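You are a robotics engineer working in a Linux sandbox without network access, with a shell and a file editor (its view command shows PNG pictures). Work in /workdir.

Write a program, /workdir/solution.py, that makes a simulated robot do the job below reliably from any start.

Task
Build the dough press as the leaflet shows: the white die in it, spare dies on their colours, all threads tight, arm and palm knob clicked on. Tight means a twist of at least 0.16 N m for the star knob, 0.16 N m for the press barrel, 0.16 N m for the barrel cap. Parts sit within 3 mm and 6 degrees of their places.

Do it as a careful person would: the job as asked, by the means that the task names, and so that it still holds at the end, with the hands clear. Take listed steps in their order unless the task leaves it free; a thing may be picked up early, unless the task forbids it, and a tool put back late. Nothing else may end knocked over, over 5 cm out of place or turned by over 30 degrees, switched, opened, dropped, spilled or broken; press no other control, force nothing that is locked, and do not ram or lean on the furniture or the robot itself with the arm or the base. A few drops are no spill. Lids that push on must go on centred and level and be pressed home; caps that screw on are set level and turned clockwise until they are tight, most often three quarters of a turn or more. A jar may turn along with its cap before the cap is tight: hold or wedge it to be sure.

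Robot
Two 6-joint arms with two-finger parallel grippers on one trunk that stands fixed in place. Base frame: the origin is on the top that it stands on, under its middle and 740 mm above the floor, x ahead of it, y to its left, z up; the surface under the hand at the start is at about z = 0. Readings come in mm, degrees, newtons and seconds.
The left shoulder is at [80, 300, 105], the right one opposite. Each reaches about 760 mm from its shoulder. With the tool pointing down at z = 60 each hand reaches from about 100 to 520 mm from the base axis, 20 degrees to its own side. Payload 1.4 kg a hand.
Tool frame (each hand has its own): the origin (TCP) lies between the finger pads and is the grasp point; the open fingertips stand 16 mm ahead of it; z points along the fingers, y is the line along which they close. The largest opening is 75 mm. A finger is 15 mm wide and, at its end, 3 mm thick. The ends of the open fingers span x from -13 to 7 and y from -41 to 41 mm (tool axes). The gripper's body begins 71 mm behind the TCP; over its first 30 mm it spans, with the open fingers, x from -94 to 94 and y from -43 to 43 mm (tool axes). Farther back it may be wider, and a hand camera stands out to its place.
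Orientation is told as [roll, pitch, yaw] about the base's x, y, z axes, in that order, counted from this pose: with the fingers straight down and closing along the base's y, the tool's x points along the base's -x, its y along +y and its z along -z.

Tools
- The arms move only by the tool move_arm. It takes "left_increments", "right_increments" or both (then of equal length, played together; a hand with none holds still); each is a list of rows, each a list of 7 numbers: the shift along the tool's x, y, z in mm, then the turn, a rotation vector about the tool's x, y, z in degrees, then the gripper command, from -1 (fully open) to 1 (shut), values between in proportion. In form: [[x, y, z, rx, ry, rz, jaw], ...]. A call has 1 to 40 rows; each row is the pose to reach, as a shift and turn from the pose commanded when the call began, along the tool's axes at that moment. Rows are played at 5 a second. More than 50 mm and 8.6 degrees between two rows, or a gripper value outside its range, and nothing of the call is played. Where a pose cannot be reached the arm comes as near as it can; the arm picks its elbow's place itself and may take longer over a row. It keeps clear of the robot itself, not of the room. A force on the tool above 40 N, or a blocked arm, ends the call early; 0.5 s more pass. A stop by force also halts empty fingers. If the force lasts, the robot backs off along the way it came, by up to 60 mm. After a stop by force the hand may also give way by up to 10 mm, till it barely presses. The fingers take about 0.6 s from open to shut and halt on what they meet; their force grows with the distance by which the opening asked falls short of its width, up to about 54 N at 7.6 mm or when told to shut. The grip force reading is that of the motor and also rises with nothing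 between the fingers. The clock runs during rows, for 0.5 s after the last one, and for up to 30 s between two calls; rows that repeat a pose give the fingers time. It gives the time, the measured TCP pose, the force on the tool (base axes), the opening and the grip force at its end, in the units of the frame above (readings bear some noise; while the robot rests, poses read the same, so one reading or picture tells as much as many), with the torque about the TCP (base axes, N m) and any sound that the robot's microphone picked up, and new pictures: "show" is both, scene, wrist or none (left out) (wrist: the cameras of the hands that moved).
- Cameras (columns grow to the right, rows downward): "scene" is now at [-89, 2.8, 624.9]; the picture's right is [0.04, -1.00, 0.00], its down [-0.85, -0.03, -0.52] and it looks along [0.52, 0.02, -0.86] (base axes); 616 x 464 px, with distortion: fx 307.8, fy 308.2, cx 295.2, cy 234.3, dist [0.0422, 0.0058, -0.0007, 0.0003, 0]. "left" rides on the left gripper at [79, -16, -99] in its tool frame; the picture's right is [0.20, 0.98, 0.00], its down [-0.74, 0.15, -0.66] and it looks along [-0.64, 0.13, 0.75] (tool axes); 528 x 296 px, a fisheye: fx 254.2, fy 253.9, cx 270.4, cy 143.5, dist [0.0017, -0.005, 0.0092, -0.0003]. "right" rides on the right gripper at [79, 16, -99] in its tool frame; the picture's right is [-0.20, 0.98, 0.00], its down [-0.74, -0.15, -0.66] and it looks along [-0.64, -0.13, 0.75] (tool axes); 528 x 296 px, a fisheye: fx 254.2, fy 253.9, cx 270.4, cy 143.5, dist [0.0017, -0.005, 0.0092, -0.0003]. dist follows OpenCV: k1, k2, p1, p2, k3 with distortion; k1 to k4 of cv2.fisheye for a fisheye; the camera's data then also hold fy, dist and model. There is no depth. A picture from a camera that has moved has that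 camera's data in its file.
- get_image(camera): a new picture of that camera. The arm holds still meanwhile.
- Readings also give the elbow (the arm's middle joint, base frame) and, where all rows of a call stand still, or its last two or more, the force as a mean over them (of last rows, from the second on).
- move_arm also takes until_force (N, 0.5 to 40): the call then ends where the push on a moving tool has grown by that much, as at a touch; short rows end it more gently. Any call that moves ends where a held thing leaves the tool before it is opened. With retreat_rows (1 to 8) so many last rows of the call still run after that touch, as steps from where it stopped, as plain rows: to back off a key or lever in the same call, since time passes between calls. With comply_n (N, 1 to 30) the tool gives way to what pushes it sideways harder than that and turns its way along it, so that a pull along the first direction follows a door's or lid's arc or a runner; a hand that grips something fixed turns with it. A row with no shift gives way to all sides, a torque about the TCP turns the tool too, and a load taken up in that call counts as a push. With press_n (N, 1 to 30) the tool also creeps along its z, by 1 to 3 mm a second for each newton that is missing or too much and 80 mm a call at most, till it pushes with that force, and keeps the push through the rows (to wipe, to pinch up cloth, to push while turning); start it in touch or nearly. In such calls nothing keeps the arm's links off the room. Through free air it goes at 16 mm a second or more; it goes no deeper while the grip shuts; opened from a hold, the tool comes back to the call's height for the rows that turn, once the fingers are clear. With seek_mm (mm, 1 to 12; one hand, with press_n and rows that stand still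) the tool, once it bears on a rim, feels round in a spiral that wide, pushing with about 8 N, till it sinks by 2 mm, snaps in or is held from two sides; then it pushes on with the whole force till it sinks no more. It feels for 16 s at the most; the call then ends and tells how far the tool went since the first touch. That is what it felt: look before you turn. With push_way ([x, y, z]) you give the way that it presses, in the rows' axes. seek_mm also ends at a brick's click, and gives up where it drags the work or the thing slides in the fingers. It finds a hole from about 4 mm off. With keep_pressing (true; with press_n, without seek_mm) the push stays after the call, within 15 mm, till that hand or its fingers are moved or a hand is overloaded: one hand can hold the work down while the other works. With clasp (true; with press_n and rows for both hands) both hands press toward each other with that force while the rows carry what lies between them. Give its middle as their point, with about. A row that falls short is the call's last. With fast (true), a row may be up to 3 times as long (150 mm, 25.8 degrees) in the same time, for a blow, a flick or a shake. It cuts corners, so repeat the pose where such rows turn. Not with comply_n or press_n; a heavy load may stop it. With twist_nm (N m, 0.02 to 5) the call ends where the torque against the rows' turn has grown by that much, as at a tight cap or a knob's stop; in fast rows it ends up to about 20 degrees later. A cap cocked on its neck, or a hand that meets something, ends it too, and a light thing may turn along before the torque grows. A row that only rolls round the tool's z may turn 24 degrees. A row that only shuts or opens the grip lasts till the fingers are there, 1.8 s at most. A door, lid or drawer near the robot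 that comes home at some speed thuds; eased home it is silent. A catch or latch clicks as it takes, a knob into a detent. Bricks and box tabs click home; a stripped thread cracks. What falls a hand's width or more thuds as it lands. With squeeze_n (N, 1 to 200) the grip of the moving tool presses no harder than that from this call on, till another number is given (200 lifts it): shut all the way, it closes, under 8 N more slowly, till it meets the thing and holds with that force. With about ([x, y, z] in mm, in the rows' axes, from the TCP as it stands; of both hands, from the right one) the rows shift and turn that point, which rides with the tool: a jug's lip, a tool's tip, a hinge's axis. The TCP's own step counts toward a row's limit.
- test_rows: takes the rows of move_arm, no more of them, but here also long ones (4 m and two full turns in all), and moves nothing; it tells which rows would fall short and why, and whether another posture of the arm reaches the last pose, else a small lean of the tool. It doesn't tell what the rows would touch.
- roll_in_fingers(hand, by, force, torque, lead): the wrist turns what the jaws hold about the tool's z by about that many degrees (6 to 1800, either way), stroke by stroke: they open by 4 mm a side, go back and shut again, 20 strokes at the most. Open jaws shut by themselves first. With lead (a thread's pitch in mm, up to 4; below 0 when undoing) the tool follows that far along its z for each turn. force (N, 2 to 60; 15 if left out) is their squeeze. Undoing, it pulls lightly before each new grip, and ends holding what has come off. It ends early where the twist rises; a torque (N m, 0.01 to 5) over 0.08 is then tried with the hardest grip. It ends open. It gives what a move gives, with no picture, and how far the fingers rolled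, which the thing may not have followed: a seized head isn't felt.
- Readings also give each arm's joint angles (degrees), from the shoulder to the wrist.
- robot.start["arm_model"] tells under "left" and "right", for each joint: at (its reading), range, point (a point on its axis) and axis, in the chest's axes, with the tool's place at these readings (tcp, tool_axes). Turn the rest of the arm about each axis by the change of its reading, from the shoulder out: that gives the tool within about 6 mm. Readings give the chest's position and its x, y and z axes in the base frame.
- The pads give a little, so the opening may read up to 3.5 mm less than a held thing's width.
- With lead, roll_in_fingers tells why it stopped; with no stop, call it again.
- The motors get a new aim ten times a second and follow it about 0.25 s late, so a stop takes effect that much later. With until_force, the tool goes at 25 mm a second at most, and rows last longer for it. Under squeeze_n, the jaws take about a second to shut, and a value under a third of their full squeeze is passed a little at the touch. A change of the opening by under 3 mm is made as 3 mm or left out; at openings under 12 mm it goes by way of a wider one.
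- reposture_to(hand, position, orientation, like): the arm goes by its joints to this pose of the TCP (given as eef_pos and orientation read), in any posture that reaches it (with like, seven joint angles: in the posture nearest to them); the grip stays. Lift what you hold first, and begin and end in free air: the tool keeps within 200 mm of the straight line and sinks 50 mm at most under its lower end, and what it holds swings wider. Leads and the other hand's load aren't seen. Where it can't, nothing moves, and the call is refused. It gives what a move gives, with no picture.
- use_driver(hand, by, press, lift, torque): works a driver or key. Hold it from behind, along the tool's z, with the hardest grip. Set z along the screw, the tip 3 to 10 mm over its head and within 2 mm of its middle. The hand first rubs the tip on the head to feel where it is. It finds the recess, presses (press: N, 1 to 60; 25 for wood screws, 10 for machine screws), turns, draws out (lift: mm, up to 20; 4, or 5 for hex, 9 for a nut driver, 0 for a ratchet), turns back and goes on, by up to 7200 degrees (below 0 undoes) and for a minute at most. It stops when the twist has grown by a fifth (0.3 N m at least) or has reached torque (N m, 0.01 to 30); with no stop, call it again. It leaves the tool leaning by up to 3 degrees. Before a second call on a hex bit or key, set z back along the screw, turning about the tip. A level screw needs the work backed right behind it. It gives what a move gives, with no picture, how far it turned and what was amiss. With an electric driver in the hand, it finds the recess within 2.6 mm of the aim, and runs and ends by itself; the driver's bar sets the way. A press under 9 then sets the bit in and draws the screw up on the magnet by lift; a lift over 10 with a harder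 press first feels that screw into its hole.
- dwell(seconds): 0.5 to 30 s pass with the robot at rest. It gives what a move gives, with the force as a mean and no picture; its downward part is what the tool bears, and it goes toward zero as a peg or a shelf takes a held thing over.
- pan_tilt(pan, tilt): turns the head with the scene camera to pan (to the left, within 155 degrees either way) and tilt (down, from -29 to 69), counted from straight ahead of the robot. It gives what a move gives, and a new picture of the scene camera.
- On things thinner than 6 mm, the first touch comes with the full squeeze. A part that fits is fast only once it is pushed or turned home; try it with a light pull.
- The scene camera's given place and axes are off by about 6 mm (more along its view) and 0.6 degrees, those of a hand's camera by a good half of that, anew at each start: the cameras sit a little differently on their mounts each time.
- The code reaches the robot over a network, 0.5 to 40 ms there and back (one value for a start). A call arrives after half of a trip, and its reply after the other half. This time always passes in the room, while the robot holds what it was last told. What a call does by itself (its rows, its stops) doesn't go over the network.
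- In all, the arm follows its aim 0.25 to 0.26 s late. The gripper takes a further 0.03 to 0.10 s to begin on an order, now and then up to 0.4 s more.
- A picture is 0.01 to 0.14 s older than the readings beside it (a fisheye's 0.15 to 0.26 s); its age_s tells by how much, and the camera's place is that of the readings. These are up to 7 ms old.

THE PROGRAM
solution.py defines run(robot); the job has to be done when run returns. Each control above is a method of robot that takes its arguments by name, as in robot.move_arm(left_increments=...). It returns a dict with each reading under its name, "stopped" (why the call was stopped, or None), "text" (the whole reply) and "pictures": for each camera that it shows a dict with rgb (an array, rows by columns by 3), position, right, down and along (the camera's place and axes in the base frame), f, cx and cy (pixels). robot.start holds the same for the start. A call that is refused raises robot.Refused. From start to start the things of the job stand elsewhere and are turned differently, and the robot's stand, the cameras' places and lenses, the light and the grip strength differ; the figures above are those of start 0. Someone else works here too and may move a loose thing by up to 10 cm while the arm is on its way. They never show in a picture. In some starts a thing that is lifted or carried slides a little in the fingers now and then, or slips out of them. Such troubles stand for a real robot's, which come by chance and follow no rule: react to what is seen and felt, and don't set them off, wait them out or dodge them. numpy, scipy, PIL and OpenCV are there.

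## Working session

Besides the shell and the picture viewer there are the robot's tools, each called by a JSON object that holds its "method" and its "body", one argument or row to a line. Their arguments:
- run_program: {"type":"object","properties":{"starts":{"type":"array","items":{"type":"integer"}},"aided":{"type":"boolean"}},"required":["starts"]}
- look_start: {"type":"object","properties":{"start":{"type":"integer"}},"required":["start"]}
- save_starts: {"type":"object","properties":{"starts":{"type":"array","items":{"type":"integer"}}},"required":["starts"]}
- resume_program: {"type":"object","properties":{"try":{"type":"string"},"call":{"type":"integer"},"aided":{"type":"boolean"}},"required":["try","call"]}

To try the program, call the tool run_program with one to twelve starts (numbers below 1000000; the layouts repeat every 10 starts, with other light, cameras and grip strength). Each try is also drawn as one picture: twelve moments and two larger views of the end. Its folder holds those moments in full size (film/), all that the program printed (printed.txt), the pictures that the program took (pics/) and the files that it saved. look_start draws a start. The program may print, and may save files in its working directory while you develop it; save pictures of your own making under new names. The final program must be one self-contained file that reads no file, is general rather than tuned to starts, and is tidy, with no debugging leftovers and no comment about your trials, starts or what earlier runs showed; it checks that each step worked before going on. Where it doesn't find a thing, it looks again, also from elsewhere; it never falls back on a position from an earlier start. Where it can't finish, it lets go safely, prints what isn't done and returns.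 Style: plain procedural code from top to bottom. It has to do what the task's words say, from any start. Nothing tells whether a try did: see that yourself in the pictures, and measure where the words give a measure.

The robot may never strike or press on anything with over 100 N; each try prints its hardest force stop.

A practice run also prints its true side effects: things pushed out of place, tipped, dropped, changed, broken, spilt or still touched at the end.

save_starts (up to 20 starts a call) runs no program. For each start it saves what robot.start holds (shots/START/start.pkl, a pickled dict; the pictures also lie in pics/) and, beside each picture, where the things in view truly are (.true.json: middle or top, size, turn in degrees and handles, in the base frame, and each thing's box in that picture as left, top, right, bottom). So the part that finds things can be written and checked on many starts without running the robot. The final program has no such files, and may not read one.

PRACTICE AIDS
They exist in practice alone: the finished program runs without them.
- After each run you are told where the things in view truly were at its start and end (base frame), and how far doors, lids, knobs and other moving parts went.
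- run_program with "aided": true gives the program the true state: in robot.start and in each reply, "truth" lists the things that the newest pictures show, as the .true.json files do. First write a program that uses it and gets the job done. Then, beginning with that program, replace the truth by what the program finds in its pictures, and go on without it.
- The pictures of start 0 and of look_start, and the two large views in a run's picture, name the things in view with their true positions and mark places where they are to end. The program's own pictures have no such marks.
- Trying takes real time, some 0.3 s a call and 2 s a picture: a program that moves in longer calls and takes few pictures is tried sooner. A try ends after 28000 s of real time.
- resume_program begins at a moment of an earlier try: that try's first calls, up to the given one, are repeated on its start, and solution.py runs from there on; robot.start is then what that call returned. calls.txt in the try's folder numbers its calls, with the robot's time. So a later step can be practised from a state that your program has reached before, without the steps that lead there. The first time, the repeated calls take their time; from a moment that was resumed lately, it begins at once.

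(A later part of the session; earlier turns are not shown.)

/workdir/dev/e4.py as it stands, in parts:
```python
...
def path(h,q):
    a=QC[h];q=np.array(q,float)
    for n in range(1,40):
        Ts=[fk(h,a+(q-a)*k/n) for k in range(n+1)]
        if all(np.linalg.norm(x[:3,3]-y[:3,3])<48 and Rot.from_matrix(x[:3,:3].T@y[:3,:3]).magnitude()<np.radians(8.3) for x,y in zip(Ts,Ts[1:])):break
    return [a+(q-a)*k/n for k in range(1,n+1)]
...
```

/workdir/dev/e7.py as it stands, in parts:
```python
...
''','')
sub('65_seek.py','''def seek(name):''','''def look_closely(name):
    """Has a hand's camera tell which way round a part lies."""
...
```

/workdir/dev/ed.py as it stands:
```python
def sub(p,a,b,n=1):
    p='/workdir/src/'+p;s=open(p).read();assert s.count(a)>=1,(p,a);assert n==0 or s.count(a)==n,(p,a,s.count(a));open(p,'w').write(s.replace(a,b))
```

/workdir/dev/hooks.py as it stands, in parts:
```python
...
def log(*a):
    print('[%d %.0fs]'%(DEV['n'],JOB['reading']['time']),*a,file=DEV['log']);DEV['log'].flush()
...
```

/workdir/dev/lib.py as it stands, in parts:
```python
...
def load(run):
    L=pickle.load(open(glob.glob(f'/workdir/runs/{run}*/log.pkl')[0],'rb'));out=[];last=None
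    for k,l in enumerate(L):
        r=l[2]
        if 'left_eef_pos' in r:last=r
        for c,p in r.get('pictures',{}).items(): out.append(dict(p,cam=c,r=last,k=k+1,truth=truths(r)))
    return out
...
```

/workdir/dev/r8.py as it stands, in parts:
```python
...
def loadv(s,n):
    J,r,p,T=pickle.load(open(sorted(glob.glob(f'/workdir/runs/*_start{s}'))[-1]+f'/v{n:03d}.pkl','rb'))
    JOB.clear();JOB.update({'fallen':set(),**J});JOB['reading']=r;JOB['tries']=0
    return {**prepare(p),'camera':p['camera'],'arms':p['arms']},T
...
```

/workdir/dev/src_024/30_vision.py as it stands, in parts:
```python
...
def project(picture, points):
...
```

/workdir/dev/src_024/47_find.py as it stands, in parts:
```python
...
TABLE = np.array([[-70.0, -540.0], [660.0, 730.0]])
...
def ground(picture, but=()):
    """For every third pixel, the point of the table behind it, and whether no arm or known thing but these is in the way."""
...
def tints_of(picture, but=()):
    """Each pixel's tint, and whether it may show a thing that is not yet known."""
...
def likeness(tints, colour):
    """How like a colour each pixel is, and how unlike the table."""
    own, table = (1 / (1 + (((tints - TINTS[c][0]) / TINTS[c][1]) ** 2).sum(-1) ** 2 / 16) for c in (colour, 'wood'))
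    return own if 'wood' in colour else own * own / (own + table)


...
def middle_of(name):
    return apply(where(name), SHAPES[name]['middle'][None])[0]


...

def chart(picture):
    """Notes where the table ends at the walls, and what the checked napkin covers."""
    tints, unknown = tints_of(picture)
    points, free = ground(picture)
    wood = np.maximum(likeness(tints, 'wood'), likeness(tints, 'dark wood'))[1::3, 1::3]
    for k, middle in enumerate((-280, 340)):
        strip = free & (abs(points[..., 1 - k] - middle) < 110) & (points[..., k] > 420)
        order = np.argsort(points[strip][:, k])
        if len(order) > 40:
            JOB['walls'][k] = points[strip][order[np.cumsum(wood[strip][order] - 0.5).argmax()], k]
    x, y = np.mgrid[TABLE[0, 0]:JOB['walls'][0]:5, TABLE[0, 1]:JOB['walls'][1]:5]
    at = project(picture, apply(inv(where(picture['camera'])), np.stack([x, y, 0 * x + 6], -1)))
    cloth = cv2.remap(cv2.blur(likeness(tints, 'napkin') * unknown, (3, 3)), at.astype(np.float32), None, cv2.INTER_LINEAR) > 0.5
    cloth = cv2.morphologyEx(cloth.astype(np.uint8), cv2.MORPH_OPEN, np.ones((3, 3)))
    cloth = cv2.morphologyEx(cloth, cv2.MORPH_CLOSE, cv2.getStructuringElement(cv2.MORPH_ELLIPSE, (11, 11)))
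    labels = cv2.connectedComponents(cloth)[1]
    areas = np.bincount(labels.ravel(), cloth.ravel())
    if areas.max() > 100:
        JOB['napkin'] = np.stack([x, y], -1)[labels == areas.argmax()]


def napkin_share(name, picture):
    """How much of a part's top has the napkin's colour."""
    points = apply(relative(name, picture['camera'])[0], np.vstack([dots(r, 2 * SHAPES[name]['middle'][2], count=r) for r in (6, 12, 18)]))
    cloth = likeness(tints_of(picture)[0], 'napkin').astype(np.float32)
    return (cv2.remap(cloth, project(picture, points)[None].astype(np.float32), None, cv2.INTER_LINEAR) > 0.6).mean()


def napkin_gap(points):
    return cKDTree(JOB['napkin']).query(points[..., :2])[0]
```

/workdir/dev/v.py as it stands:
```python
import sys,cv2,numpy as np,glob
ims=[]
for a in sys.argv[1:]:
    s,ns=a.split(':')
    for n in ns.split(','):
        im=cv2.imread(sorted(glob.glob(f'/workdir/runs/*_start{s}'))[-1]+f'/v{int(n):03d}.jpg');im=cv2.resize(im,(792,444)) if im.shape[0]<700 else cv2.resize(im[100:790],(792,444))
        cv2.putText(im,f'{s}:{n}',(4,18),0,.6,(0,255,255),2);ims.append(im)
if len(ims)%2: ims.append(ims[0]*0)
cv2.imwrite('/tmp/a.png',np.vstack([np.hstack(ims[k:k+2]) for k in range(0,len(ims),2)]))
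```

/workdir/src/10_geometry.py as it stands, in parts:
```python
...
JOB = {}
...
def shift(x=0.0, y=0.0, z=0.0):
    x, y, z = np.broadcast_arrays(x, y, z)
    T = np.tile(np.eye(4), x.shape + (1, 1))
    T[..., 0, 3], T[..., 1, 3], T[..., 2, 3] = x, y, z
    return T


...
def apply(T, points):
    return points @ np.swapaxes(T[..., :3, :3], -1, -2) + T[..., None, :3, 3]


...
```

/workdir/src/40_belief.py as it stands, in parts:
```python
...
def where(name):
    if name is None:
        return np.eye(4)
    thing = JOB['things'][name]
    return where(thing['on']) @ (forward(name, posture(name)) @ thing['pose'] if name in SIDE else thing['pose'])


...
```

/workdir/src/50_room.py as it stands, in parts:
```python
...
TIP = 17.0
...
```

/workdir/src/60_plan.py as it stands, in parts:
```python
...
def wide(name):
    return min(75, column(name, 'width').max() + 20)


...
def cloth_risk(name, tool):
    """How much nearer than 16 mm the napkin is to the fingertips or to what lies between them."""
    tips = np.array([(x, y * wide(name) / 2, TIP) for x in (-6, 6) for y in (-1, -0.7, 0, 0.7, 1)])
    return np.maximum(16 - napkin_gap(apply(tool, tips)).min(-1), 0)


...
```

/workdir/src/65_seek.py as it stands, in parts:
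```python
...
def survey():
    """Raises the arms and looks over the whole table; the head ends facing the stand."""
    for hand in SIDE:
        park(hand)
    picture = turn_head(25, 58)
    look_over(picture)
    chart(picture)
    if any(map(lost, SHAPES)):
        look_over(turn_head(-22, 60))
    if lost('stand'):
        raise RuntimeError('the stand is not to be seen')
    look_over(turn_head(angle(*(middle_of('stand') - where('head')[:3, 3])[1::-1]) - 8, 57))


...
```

```bash
cd /workdir/runs/028_start265; awk -F'[][ ]' '$2>=160 && $2<=215' log.txt | grep -v "agree\|spot stand" | cut -c1-220 | head -80; sed -n 12,20p log.txt | cut -c1-500
```

```text
[160 240s]    move l 6 {'fast': False} [283.1 -20.6  69.5] e [53. 28. 82. 62. 88.  2.] F [1.7, -1.6, 4.8] [0.04, 0.05, -0.04] op 11.5 
[160 240s]       want [-0.   0.  -1.5] got [-0.1  0.2 -0.5] tilt [-0.2  0.2] f 0 lead [-0.4  0.7  0.7 -0.7 -0.1  0.6]
[160 240s] >> let_go cleaning pin left stand .
[161 241s]    move l 1 {'fast': False, 'squeeze_n': 200} [283.3 -20.2  68.9] e [53. 28. 82. 61. 88.  2.] F [0.7, -2.2, 2.7] [0.05, 0.04, -0.05] op 33.3 
[162 244s]    move l 9 {'fast': False} [279.3 -13.5 105.5] e [53. 27. 75. 70. 87.  2.] F [-1.0, -0.2, -3.8] [-0.04, -0.08, 0.02] op 33.3 
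[162 244s] << let_go cleaning pin left stand . 
[162 244s] >> check_seat cleaning pin left
[164 244s] spot cleaning pin left  True m 0.77 n 40 s 0.6 d [-0.   0.  -1.1  0.6 -0.2 -0. ] 
[164 244s] spot cleaning pin right True m 0.82 n 48 s 1.6 d [ 0.1 -0.1  0.6 -0.3  0.2  0. ] err [-1.1  0.1 -0.8] tilt 0/0
[164 244s] spot cleaning pin left  True m 0.79 n 40 s 0.5 d [ 0.7  1.2 -1.7  1.4 -0.7 -0. ] 
[164 244s] spot cleaning pin right True m 0.82 n 48 s 2.1 d [-0.6 -1.1  1.2 -1.   0.6 -0. ] err [-1.1  0.1 -0.8] tilt 0/0
[164 244s]   == STUDY cleaning pin [-0.1  0.1 -1.1] tilt [-0.2  0. ] sd [0.49, 0.67, 0.45] cleaning pin c=[284.0, -20.0, 48.0] yaw 83.0 tilt 0 (call 164)
[164 244s] << check_seat cleaning pin left 
[164 244s] << fit_part cleaning pin 
[165 244s] >> fit_part drip cup
[165 244s] SNAP drip cup
[165 244s] >> look_closely drip cup
[166 250s]    move r 12 {'fast': True} [ 354.  -298.5  510.4] e [ -1. -35.  95.  15.  88.  -2.] F [-1.8, 2.9, -4.2] [0.05, 0.14, -0.05] op 74.9 
[166 250s] >> watch left . .
[167 256s]    move l 19 {'fast': True} [472.1 433.  106.1] e [-34.  40.  65.  72.  51.  40.] F [1.6, -0.1, 2.2] [-0.06, -0.06, -0.05] op 74.9 
[167 256s] << watch left . . True
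[168 256s] spot drip cup left  True m 0.51 n 151 s 1.5 d [-0.1 -0.2  2.1  0.3 -0.5  0. ] err [-0.9 -0.9  0.4] tilt 0/0
[168 256s] << look_closely drip cup True
[168 256s] >> plan drip cup
[168 256s] >> body_cost left drip cup .
[169 256s]   test every row is in reach
[169 256s] << body_cost left drip cup . 0
[169 256s] << plan drip cup ('left', 20, 52, None)
[169 256s] >> fold_napkin .
[170 261s]    move l 9 {'fast': True} [516.5 461.8  79.7] e [-25.  28.  85.  36.  65. -32.] F [1.3, 0.9, 2.8] [-0.14, 0.06, 0.03] op 44.2 
[171 264s]    move l 12 {'fast': False} [516.8 463.   16.1] e [-25.  32.  93.  24.  65. -33.] F [-0.4, -0.8, 4.2] [-0.06, 0.07, 0.04] op 44.2 
[172 267s]    move l 1 {'fast': False, 'squeeze_n': 20} [518.4 462.9  16.3] e [-25.  32.  93.  23.  65. -33.] F [-1.3, 0.0, 2.9] [-0.1, 0.05, -0.04] op 2.2 
[173 269s]    move l 7 {'fast': False} [518.1 465.2  69.9] e [-25.  29.  85.  35.  65. -33.] F [0.2, -1.0, -4.6] [0.19, -0.06, -0.03] op 2.2 
[174 271s]    move l 9 {'fast': False} [552.4 510.9  74.3] e [-28.  42.  62.  45.  63. -36.] F [-6.1, -4.5, -1.2] [0.06, 0.03, 0.05] op 2.2 
[175 273s]    move l 6 {'fast': False} [554.8 511.9  53.4] e [-29.  42.  67.  39.  63. -36.] F [0.4, 0.4, 2.2] [-0.01, 0.15, 0.08] op 2.2 
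[176 274s]    move l 1 {'fast': False, 'squeeze_n': 200} [555.  510.8  50.1] e [-29.  42.  68.  39.  63. -36.] F [2.6, 1.0, 3.0] [-0.01, 0.12, 0.03] op 55.4 
[177 276s]    move l 8 {'fast': False} [557.8 509.  109.8] e [-28.  43.  54.  52.  63. -36.] F [-7.8, -3.5, -3.6] [0.06, -0.11, -0.03] op 55.4 
[177 276s] >> survey
[178 279s]    move l 12 {'fast': True} [333.8 300.5 521.5] e [ -1. -36.  94.  17.  88.   0.] F [0.3, 2.7, 4.5] [0.08, 0.13, -0.07] op 55.4 
[179 280s]    pan_ r 0 {'pan': 25.0, 'tilt': 58.0} [ 353.  -299.4  517.3] e [ -1. -35.  94.  14.  87.  -2.] F [-1.0, 1.3, -2.5] [0.04, 0.11, -0.1] op 74.9 
[179 280s] SCAN scene camera {'drip cup': [-1.0, -1.0]}
[180 285s]    pan_ r 0 {'pan': 2.32429123350167, 'tilt': 57.0} [ 352.9 -299.6  517.7] e [ -1. -35.  94.  14.  87.  -2.] F [-1.0, 1.9, -1.9] [0.09, 0.11, -0.05] op 74.9 
[180 285s] << survey 
[180 285s] << fold_napkin . 
[180 285s] >> look_closely drip cup
[180 285s] >> watch left . .
[181 290s]    move l 14 {'fast': True} [500.5 455.2 108. ] e [-30.  46.  48.  77.  68.  42.] F [-7.7, -6.2, -2.9] [0.16, 0.03, -0.07] op 74.9 
[181 290s] << watch left . . True
[182 290s] spot drip cup left  True m 0.69 n 151 s 0.7 d [ 0.5  0.   0.5  0.8 -0.1  0. ] err [-0.5 -1.6  0.1] tilt 1/0
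[182 290s] SCAN left camera {'drip cup': [-0.0, -2.0]}
[182 290s] << look_closely drip cup False
[182 290s] >> plan drip cup
[182 290s] >> body_cost left drip cup .
[183 290s]   test every row is in reach
[183 290s] << body_cost left drip cup . 0
[183 290s] << plan drip cup ('left', 20, 52, None)
[183 290s] >> grasp drip cup left .
[184 294s]    move l 11 {'fast': True} [517.4 457.6  73.8] e [-21.  50.  43.  79.  71. -64.] F [-10.9, -4.9, -3.1] [-0.02, -0.03, 0.05] op 74.9 
[185 294s] spot drip cup left  True m 0.63 n 149 s 0.7 d [ 0.6 -0.3 -1.  -1.  -0.3 -0. ] err [-0.  -1.4 -0.8] tilt 1/0
[186 296s]    move l 4 {'fast': False} [518.4 462.6  61.5] e [-22.  50.  46.  76.  70. -64.] F [-0.6, 0.5, 2.7] [0.04, 0.12, 0.07] op 72.0 
[187 298s]    move l 7 {'fast': False} [529.  451.3  29.1] e [-20.  52.  50.  70.  70. -63.] F [-1.8, 0.5, 2.8] [0.06, 0.09, -0.06] op 72.0 
[188 299s]    move l 4 {'fast': False} [528.2 448.3  22.9] e [-20.  52.  52.  69.  70. -63.] F [7.5, 4.0, 1.4] [-0.08, 0.04, -0.06] op 72.0 
[189 300s]    move l 2 {'fast': False} [528.1 449.7  26.9] e [-20.  52.  51.  70.  70. -62.] F [-6.4, -2.3, -2.4] [-0.02, -0.07, -0.08] op 72.0 
[190 306s]    move l 1 {'fast': False, 'squeeze_n': 200} [524.2 448.3  29.8] e [-20.  52.  51.  71.  70. -62.] F [0.6, 1.6, 1.2] [-0.27, 0.26, -0.02] op 51.2 
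[190 306s] << grasp drip cup left . True
[191 307s]    move l 5 {'fast': False} [515.8 444.7  60. ] e [-20.  53.  42.  81.  70. -61.] F [-11.6, -4.9, -3.9] [-0.22, 0.23, -0.05] op 51.2 
[191 307s] >> line_up drip cup left
[192 311s]    move l 21 {'fast': True} [493.1 387.  200.1] e [-13.  33.  45.  83.  75. -49.] F [-7.2, -2.7, -3.5] [-0.04, 0.05, 0.07] op 15.4 stopped in row 6 (left hand): the held thing left the tool; the commanded pose
[192 311s] TROUBLE ('drip cup',) the drip cup slipped out of the fingers
[192 311s] >> withdraw left
[193 311s]    repo l 0  [495.7 390.6 187.5] e [-13.  34.  45.  83.  74. -50.] F [5.7, 2.3, 2.4] [0.04, -0.04, -0.05] op 15.0 
[194 312s]    move l 1 {'fast': False} [495.1 391.4 190.1] e [-13.  34.  45.  83.  74. -49.] F [-5.7, -1.2, -3.8] [-0.02, 0.02, 0.05] op 15.0 
[195 314s]    move l 1 {'fast': False, 'squeeze_n': 200} [494.9 390.8 190.5] e [-13.  34.  45.  83.  74. -49.] F [-0.7, -0.7, -0.2] [0.03, -0.06, -0.07] op 32.6 
[196 316s]    move l 9 {'fast': True} [336.6 300.9 510.9] e [ -1. -36.  95.  19.  88.  -1.] F [0.2, 1.9, 3.8] [0.08, 0.14, -0.06] op 32.6 
[196 316s] << withdraw left 
[196 316s] >> withdraw right
[196 316s] << withdraw right 
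[196 316s] >> withdraw left
[196 316s] << withdraw left 
[196 316s] >> withdraw right
[5 10s] SCAN scene camera {'red die': [-1.0, -2.0], 'yellow die': [-0.0, -2.0], 'green die': [-1.0, -2.0], 'blue die': [-0.0, -3.0], 'cleaning pin': [1.0, -1.0], 'drip cup': None, 'press arm': [-2.0, -2.0], 'star knob': [-2.0, -1.0], 'white die': [-1.0, -2.0], 'barrel': [-1.0, -1.0], 'plunger': [-1.0, -4.0], 'barrel cap': [-2.0, -3.0], 'palm knob': [-2.0, -2.0]}
[6 26s]    pan_ r 0 {'pan': -22.0, 'tilt': 60.0} [ 345.3 -303.1  512.8] e [ -1. -36.  95.  15.  90.  -0.] F [-1.5, -0.1, 1.8] [0.03, 0.11, 0.05] op 74.9 
[6 26s] spot stand scene True m 0.83 n 865 s 0.0 d [-0.1 -0.   0.  -0.   0.  -0. ] err [-0.6 -0.6 -0. ] tilt 0/0
[6 26s] SCAN scene camera {'drip cup': [-1.0, -2.0]}
[7 30s]    pan_ r 0 {'pan': 11.343252200345287, 'tilt': 57.0} [ 345.5 -303.1  512.7] e [ -1. -36.  95.  15.  90.  -0.] F [-0.5, -0.6, 1.9] [0.03, 0.08, 0.03] op 74.9 
[7 30s] spot stand scene True m 0.83 n 865 s 0.2 d [-0.1  0.   0.  -0.  -0.   0. ] err [-0.7 -0.1 -0. ] tilt 0/0
[7 30s] << survey 
[7 30s] >> calibrate right
[7 30s] >> watch right . . . 260
```

View /workdir/runs/028_start265/film.png

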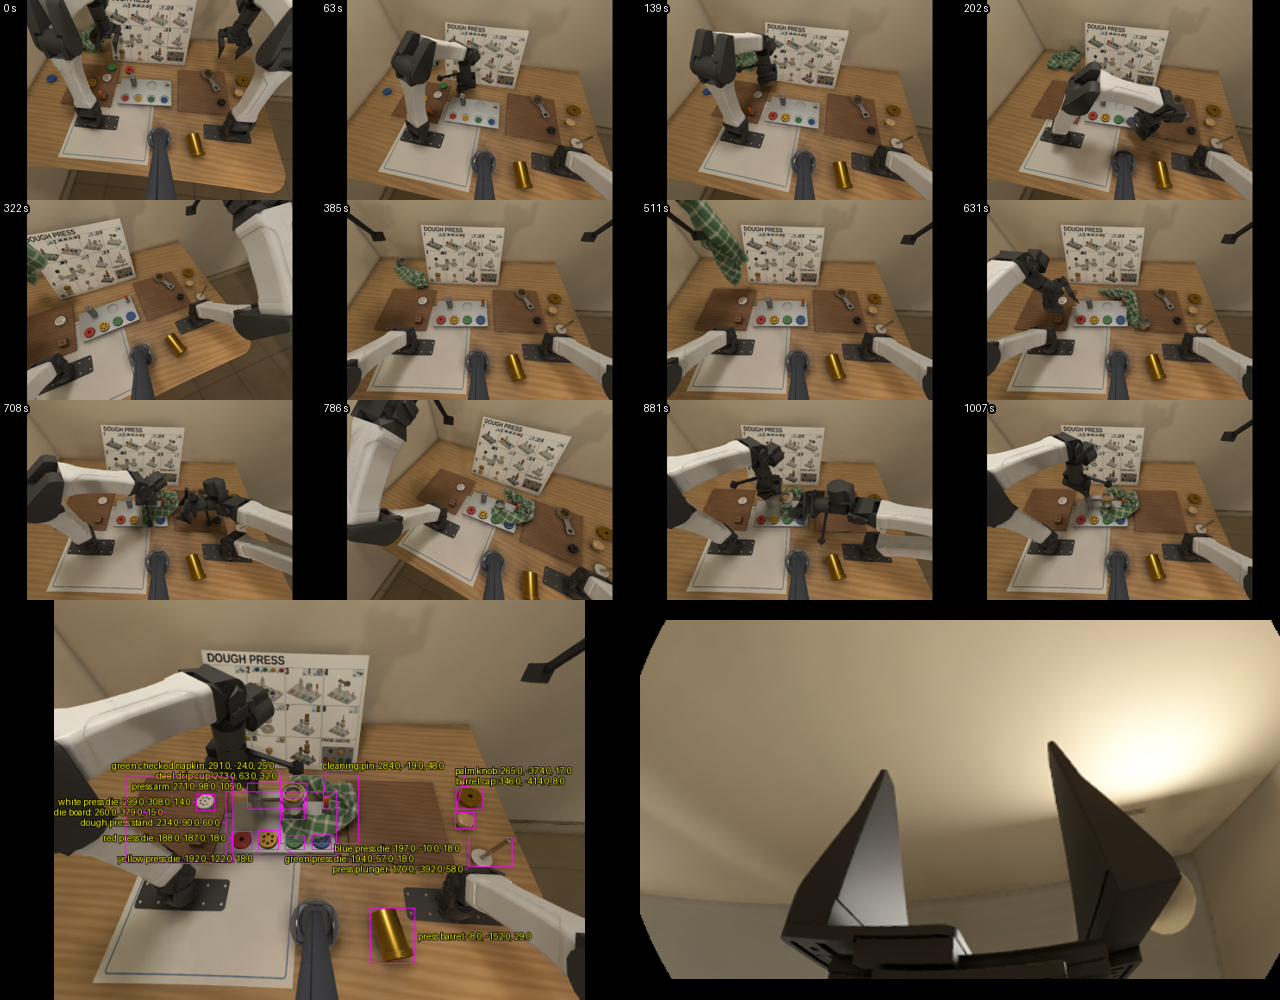

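```bash
cd /workdir/dev; ls ../runs/028_start265/v{19,20,21,22}*.jpg | tr '\n' ' ' | sed 's#../runs/028_start265/##g'; python3 v.py 265:168,179,182,185,197,5; awk -F'[][ ]' '$2>=196 && $2<=250' ../runs/028_start265/log.txt | grep "SCAN\|>> \|<< plan\|look_cl\|spot drip\|squeeze" | grep -v "withdraw\|watch\|body" | cut -c1-200 | head -50
```

```text
v197.jpg v198.jpg v199.jpg v200.jpg v201.jpg v202.jpg v204.jpg v206.jpg v208.jpg v210.jpg v220.jpg v221.jpg v223.jpg v226.jpg [196 316s] >> survey
[197 318s] SCAN scene camera {'drip cup': None}
[198 322s] SCAN scene camera {'drip cup': None}
[199 326s] SCAN scene camera {'drip cup': None}
[199 326s] >> fit_part drip cup
[199 326s] >> survey
[200 330s] SCAN scene camera {'drip cup': None}
[201 335s] SCAN scene camera {'drip cup': None}
[202 339s] SCAN scene camera {'drip cup': None}
[204 345s] SCAN left camera {'drip cup': None}
[206 349s] SCAN left camera {'drip cup': None}
[208 352s] SCAN left camera {'drip cup': None}
[210 356s] SCAN left camera {'drip cup': None}
[210 356s] >> fold_napkin .
[213 365s]    move l 1 {'fast': False, 'squeeze_n': 20} [541.1 509.3  19.7] e [-27.  37.  86.  20.  72. -21.] F [-1.8, -1.9, 3.2] [-0.14, 0.11, -0.02] op 8.0 
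[217 373s]    move l 1 {'fast': False, 'squeeze_n': 200} [584.1 545.6  52.4] e [-29.  50.  55.  39.  71. -23.] F [2.3, 0.5, 3.4] [-0.05, 0.17, 0.11] op 55.4 
[218 375s] >> survey
[220 380s] SCAN scene camera {'drip cup': [4.0, 1.0]}
[221 385s] >> look_closely drip cup
[223 390s] spot drip cup left  True m 0.77 n 149 s 4.3 d [-4.8 -3.2 -0.5 -0.2  2.3  0. ] err [ 0.2 -0.9 -1.6] tilt 4/5
[223 390s] SCAN left camera {'drip cup': None}
[223 390s] << look_closely drip cup False
[223 390s] >> plan drip cup
[224 390s] << plan drip cup ('left', 50, 52, None)
[224 390s] >> grasp drip cup left .
[226 397s] spot drip cup left  True m 0.68 n 142 s 1.4 d [-0.9  0.2 -0.5 -0.3  1.9  0.1] err [ 0.2 -0.7 -1.8] tilt 6/5
[232 405s]    move l 1 {'fast': False, 'squeeze_n': 200} [584.5 517.8  22.5] e [-30.  51.  60.  36.  57. -33.] F [-9.1, -7.0, 0.0] [0.07, -0.07, 0.05] op 50.6 
[233 407s] >> line_up drip cup left
[237 418s] spot drip cup left  True m 0.66 n 39 s 0.2 d [ 0.7 -0.3 -0.   0.1  0.  -0. ] 
[237 418s] spot drip cup right True m 0.72 n 67 s 1.7 d [-0.9  0.5  0.3 -0.3 -0.5  0.1] err [-0.8 -0.9 -0.7] tilt 1/1
[237 418s] spot drip cup left  True m 0.68 n 38 s 2.5 d [ 6.5 -2.1  0.6  0.5  0.1  0.1] 
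[237 418s] spot drip cup right False m 0.71 n 67 s 22.7 d [0. 0. 0. 0. 0. 0.] err [ 6.1 -2.8 -0.3] tilt 1/1
[237 418s] spot drip cup left  True m 0.70 n 45 s 0.6 d [ 6.1 -1.9  0.4  0.6  0.5  0.2] 
[237 418s] spot drip cup right True m 0.71 n 68 s 19.3 d [-6.1  1.4 -0.  -0.5 -0.9  0.3] err [-0.1 -2.1 -0.4] tilt 1/1
[237 418s] >> feel_in drip cup left 90.0 4 1.8
[240 421s] spot drip cup left  True m 0.58 n 40 s 0.4 d [ 0.   0.1 -0.2  0.2  0.1 -0.1] 
[240 421s] spot drip cup right True m 0.68 n 66 s 0.6 d [ 0.   0.2  0.1 -0.2 -0.2  0. ] err [-1.  -0.8 -0.5] tilt 1/1
[240 421s] spot drip cup left  True m 0.54 n 46 s 1.0 d [ 1.  -0.7 -0.3  1.   0.5  0.1] 
[240 421s] spot drip cup right True m 0.67 n 66 s 2.6 d [-1.   0.3  0.4 -0.6 -1.   0. ] err [-1.1 -1.7 -0.3] tilt 1/1
[240 421s] spot drip cup left  True m 0.64 n 108 s 2.4 d [12.1 -3.8  3.9 -4.4 -4.9 -0.2] 
[240 421s] spot drip cup right False m 0.35 n 76 s 18.2 d [ 0.  0.  0. -0. -0.  0.] err [ 9.7 -3.   3.5] tilt 7/1
[245 427s] spot drip cup left  True m 0.61 n 40 s 0.6 d [-0.2  0.1 -0.2  0.2  0.1 -0. ] 
[245 427s] spot drip cup right True m 0.66 n 66 s 0.4 d [-0.1  0.2  0.1 -0.1 -0.1  0. ] err [-1.3 -0.6 -0.3] tilt 2/2
[245 427s] spot drip cup left  True m 0.62 n 45 s 3.5 d [-7.4  2.4 -1.1 -0.   1.  -0.1] 
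[245 427s] spot drip cup right False m 0.59 n 66 s 21.9 d [ 0.  0.  0. -0.  0. -0.] err [-8.1  1.4 -1.5] tilt 1/2
[245 427s] spot drip cup left  True m 0.61 n 43 s 1.4 d [-10.6   2.4  -1.7   0.1   2.    0.2] 
[245 427s] spot drip cup right False m 0.48 n 41 s 2.9 d [-0. -0. -0. -0. -0.  0.] err [-11.1   1.2  -2.1] tilt 2/2
[248 430s] spot drip cup left  True m 0.65 n 41 s 0.4 d [ 0.   0.3 -0.  -0.   0.1  0. ] 
[248 430s] spot drip cup right True m 0.70 n 66 s 0.6 d [-0.2  0.  -0.1 -0.1  0.1  0. ] err [-0.6 -0.1 -0.7] tilt 1/1
[248 430s] spot drip cup left  True m 0.61 n 49 s 3.4 d [-5.2  0.4 -0.8  0.5  0.8  0.3] 
```

View /tmp/a.png

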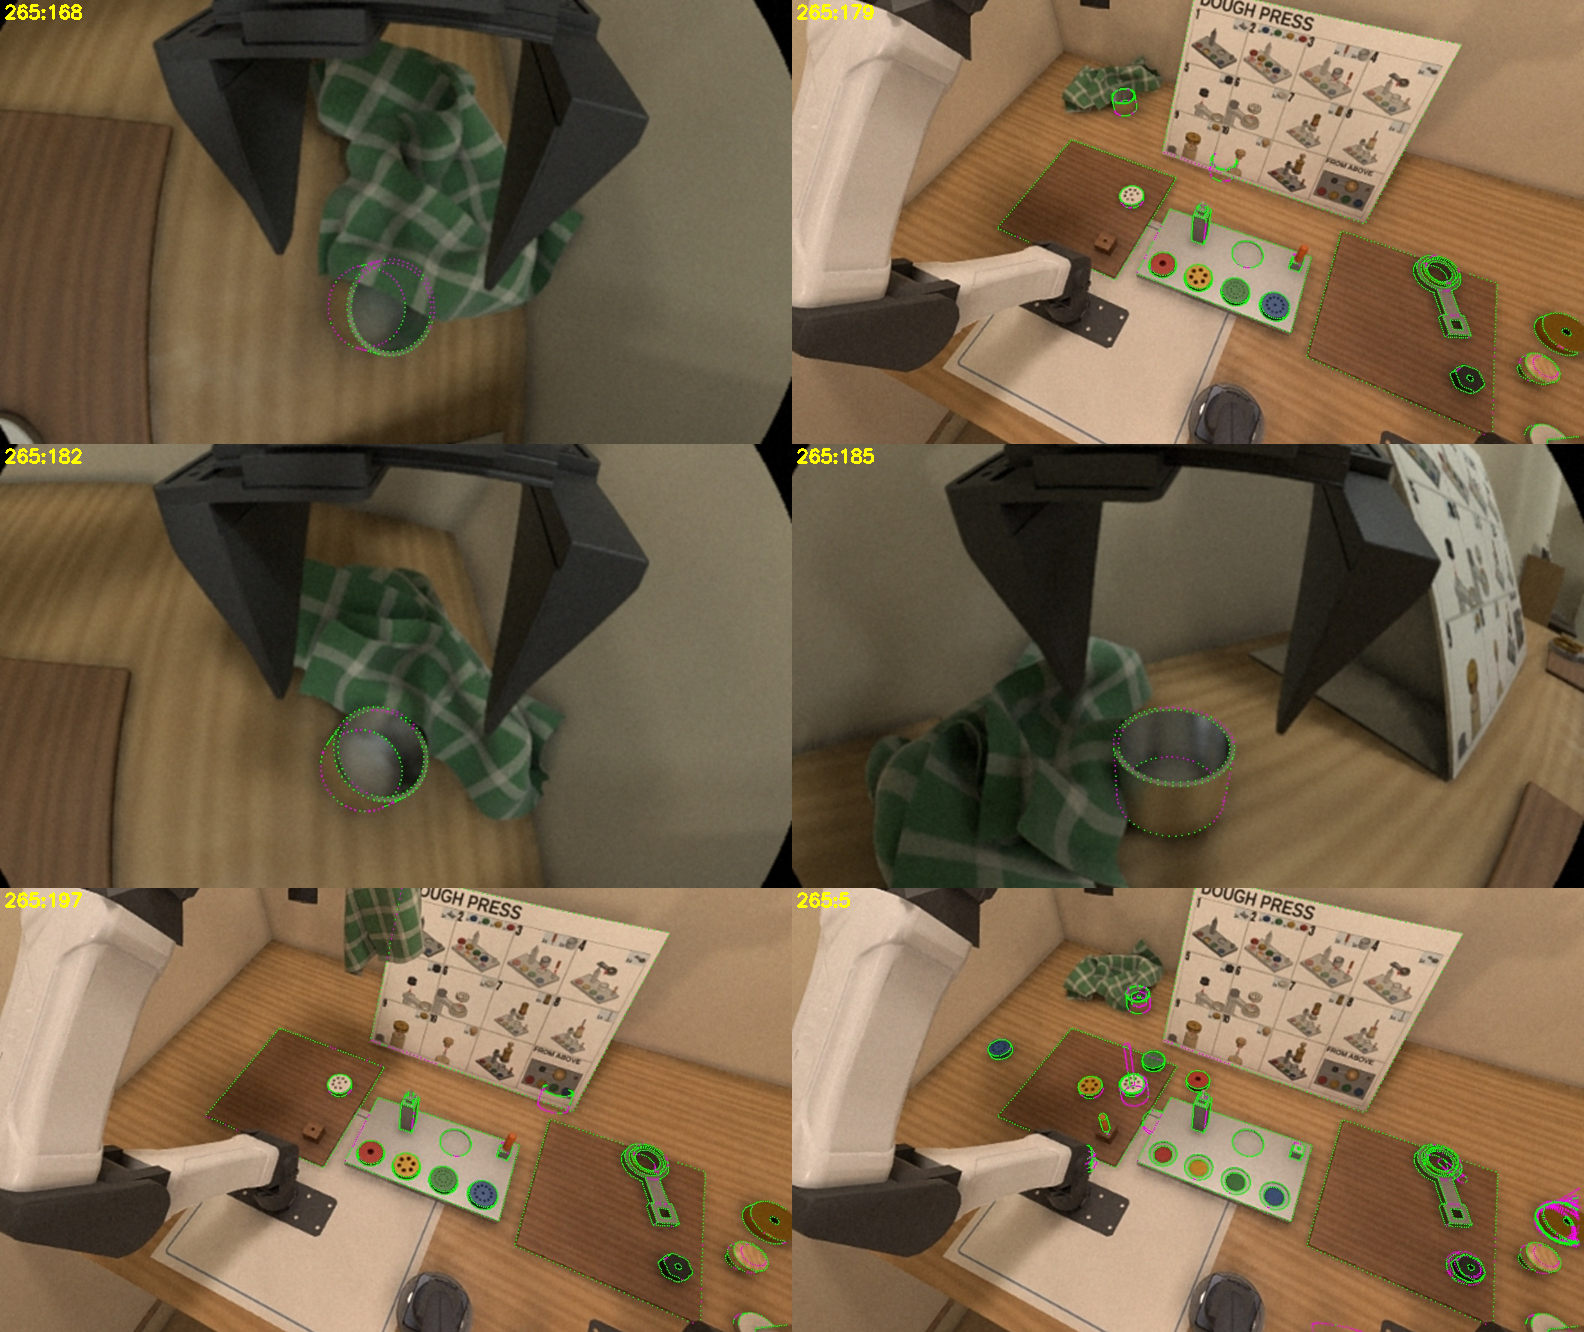

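```bash
cd /workdir/dev; cat > r14.py <<'E'
from r8 import *
import re as _re
for d in sorted(glob.glob('/workdir/runs/02[2-9]_start*')):
    L=open(d+'/log.txt').read()
    F=[int(x) for x in _re.findall(r'\[(\d+) \d+s\] >> fold_napkin',L)]
    if not F: continue
    out=[];last=None
    for f in sorted(glob.glob(d+'/v*.pkl')):
        n=int(f[-7:-4])
        if n<12 or any(-3<=n-k<30 for k in F):
            T=pickle.load(open(f,'rb'))[3];t=T.get('green checked napkin')
            if t and t['centre']!=last: last=t['centre'];out.append((t['n'],last))
    print(d[-12:],F,out)
E
python3 r14.py | cut -c1-600; python3 - <<'E'
import pickle
print(pickle.load(open('/workdir/runs/028_start265/v182.pkl','rb'))[3].get('green checked napkin'))
E
```

```text
022_start221 [94] [(76, [552.0, 498.0, 20.0]), (103, [557.0, 504.0, 21.0]), (113, [556.0, 504.0, 21.0])]
022_start223 [67] [(50, [602.0, 498.0, 20.0]), (76, [606.0, 503.0, 21.0])]
022_start224 [80] [(78, [602.0, 500.0, 26.0]), (88, [625.0, 502.0, 18.0])]
023_start237 [378] [(373, [552.0, 498.0, 20.0]), (386, [552.0, 508.0, 21.0])]
024_start248 [72] [(52, [552.0, 498.0, 20.0]), (80, [553.0, 501.0, 20.0])]
027_start255 [164] [(163, [555.0, 503.0, 24.0]), (172, [557.0, 518.0, 20.0])]
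027_start256 [346, 358] [(344, [602.0, 498.0, 21.0]), (354, [605.0, 500.0, 21.0]), (366, [611.0, 509.0, 20.0])]
027_start258 [70] [(51, [552.0, 498.0, 20.0]), (78, [557.0, 507.0, 20.0])]
028_start260 [380] [(379, [554.0, 499.0, 21.0]), (388, [559.0, 507.0, 20.0])]
028_start263 [77, 91] [(76, [602.0, 498.0, 20.0]), (85, [601.0, 500.0, 19.0]), (99, [604.0, 509.0, 20.0])]
028_start265 [169, 210] [(168, [555.0, 503.0, 24.0]), (177, [562.0, 515.0, 22.0]), (197, [405.0, 278.0, 387.0]), (198, [404.0, 288.0, 379.0]), (208, [406.0, 314.0, 41.0]), (210, [395.0, 252.0, 41.0]), (218, [478.0, 409.0, 19.0]), (236, [370.0, 72.0, 23.0]), (239, [370.0, 72.0, 22.0])]
028_start268 [80] [(79, [552.0, 498.0, 20.0]), (88, [558.0, 509.0, 20.0]), (102, [558.0, 508.0, 20.0])]
{'name': 'green checked napkin', 'centre': [562.0, 515.0, 22.0], 'corners': [[643.0, 409.0, 5.0], [655.0, 485.0, 23.0], [480.0, 580.0, 11.0], [455.0, 563.0, 1.0]], 'top_z': 62.0, 'own_corners': [[565.0, 522.0, 1.0], [455.0, 563.0, 1.0], [490.0, 494.0, 8.0], [655.0, 457.0, 39.0]], 'lies_open': 0.19, 'n': 182}
```

```bash
cd /workdir/dev; cat > /tmp/e3.py <<'E'
import sys; sys.path.insert(0,'/workdir/dev')
from ed import sub
s=open('/workdir/src/47_find.py').read()
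a=s.index('def chart(');b=s.index('def napkin_share')
s=s[:a]+'''def chart_walls(picture):
    """Notes where the table ends at the walls."""
    tints, (points, free) = tints_of(picture)[0], ground(picture)
    wood = np.maximum(likeness(tints, 'wood'), likeness(tints, 'dark wood'))[1::3, 1::3]
    for k, middle in enumerate((-280, 340)):
        strip = free & (abs(points[..., 1 - k] - middle) < 110) & (points[..., k] > 420)
        order = np.argsort(points[strip][:, k])
        if len(order) > 40:
            JOB['walls'][k] = points[strip][order[np.cumsum(wood[strip][order] - 0.5).argmax()], k]


def chart_napkin(picture):
    """Notes what the checked napkin covers; what the picture does not show stays as it was."""
    tints, unknown = tints_of(picture)
    x, y = np.mgrid[TABLE[0, 0]:JOB['walls'][0]:4, TABLE[0, 1]:JOB['walls'][1]:4]
    places = np.stack([x, y, 0 * x + 6], -1)
    at = project(picture, apply(inv(where(picture['camera'])), places)).astype(np.float32)
    green, shown = (cv2.remap(cv2.blur(values.astype(np.float32), (3, 3)), at, None, cv2.INTER_LINEAR)
                    for values in (likeness(tints, 'napkin'), unknown))
    cloth = np.where(shown > 0.5, green > 0.5, napkin_gap(places) < 3)
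    cloth = cv2.morphologyEx(cloth.astype(np.uint8), cv2.MORPH_OPEN, np.ones((3, 3)))
    cloth = cv2.morphologyEx(cloth, cv2.MORPH_CLOSE, cv2.getStructuringElement(cv2.MORPH_ELLIPSE, (11, 11)))
    labels = cv2.connectedComponents(cloth)[1]
    areas = np.bincount(labels.ravel(), cloth.ravel())
    if areas.max() > 150:
        JOB['napkin'] = places[labels == areas.argmax(), :2]


'''+s[b:]
open('/workdir/src/47_find.py','w').write(s)
sub('65_seek.py',"    chart(picture)\n","    chart_walls(picture)\n    chart_napkin(picture)\n")
E
python3 /tmp/e3.py; grep -n "chart" *.py | cut -c1-140; cat > r15.py <<'E'
# napkin charts before grasps near the napkin
from r8 import *
import re as _re
ims=[]
for d in sorted(glob.glob('/workdir/runs/02[2-9]_start*')):
    L=open(d+'/log.txt').read();s=int(d.split('start')[1])
    for m in _re.finditer(r'\[(\d+) \d+s\] << look_closely ([a-z ]+) False\n(?:(?!look_closely|fold_nap).*\n){0,40}?\[\d+ \d+s\] >> grasp .*\n(?:.*move.*\n)+\[(\d+) \d+s\] spot',L):
        n,name,g=int(m[1]),m[2],int(m[3])
        pic,T=loadv(s,g);h=pic['camera'].split()[0];c=middle_of(name)
        if napkin_gap(c)>70: continue
        tool=where(h);k=(c[2]+3-tool[2,3])/tool[2,2];tool=tool@shift(z=k-TIP+8)
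        old=JOB['napkin'];r0=cloth_risk(name,tool)
        p1,_=loadv(s,n);chart_napkin(p1);r1=cloth_risk(name,tool);new=JOB['napkin']
        out=[]
        for p,nn,charts in((p1,n,(old,new)),(pic,g,None)):
            if charts is None:
                loadv(s,g);JOB['napkin']=new;chart_napkin(pic);r2=cloth_risk(name,tool);charts=(new,JOB['napkin'])
            eye=inv(where(p['camera']));im=cv2.resize(np.ascontiguousarray(p['rgb'][...,::-1]),None,fx=3,fy=3,interpolation=cv2.INTER_CUBIC);im=(255*(im/255.)**.7).astype(np.uint8)
            for C,col,r in zip(charts,((255,0,0),(0,0,255)),(2,1)):
                for u in project(p,apply(eye,np.c_[C,np.full(len(C),6)])): cv2.circle(im,tuple(np.clip(u*3+1,-9999,9999).astype(int)),r,col,-1)
            for u in project(p,apply(eye@tool,np.array([(x,y*wide(name)/2,TIP) for x in(-6,6) for y in(-1,1)]))): cv2.circle(im,tuple((u*3+1).astype(int)),4,(0,255,255),-1)
            u=project(p,apply(eye,c[None]))[0]*3;im=cv2.resize(cv2.getRectSubPix(im,(480,480),tuple(map(float,u))),(260,260),interpolation=cv2.INTER_AREA)[::-1,::-1].copy();out.append(im)
        cv2.putText(out[0],'%d:%d %.0f %.0f %.0f'%(s,n,r0,r1,r2),(3,15),0,.55,(255,255,255),2);ims+=out;print(s,n,g,name,r0,r1,r2)
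while len(ims)%6: ims.append(ims[0]*0)
cv2.imwrite('/tmp/a.png',np.vstack([np.hstack(ims[k:k+6]) for k in range(0,len(ims),6)]))
E
OMP_NUM_THREADS=1 python3 r15.py
```

```text
c2.py:31:                chart(pic);im=draw(pic,FITS)
nap3.py:6:    JOB.clear();JOB.update(J,reading=R);JOB['tries']=0;chart(take_in('scene',p))
sim.py:82:G['_match']=match;G['_scan']=scan;G['chart']=lambda p:JOB.update(walls=np.array([640,820 if i==2 else 690.]));G['flush_pics']=lamb
t8.py:9:            if j==0: chart(pic)
248 18 21 red die 0.0 0.0 0.0
248 71 88 green die 0.0 15.448482098148148 0.0
249 105 108 blue die 0.0 2.8550982938199088 2.8550982938199088
255 177 180 drip cup 0.0 0.0 0.0
256 78 81 green die 0.5270110286443241 0.0 0.0
256 115 118 blue die 0.0 0.0 0.0
256 371 374 white die 0.0 0.0 0.0
257 166 169 drip cup 0.5968952774778824 2.5545803789800257 2.5545803789800257
258 18 21 red die 0.0 0.0 0.0
258 69 86 green die 0.0 15.202659271533058 0.0
260 379 396 white die 0.0 15.046616218479388 1.9143957007195187
263 90 107 green die 0.0 15.59627047842017 0.0
265 182 185 drip cup 0.0 8.949393468625507 14.666192812421128
265 223 226 drip cup 1.3528805607649321 0.0 0.0
265 427 431 drip cup 0.0 0.0 2.7490153424087644
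268 23 26 red die 0.0 0.0 0.0
268 79 96 green die 0.0 15.56346355363734 0.0
```

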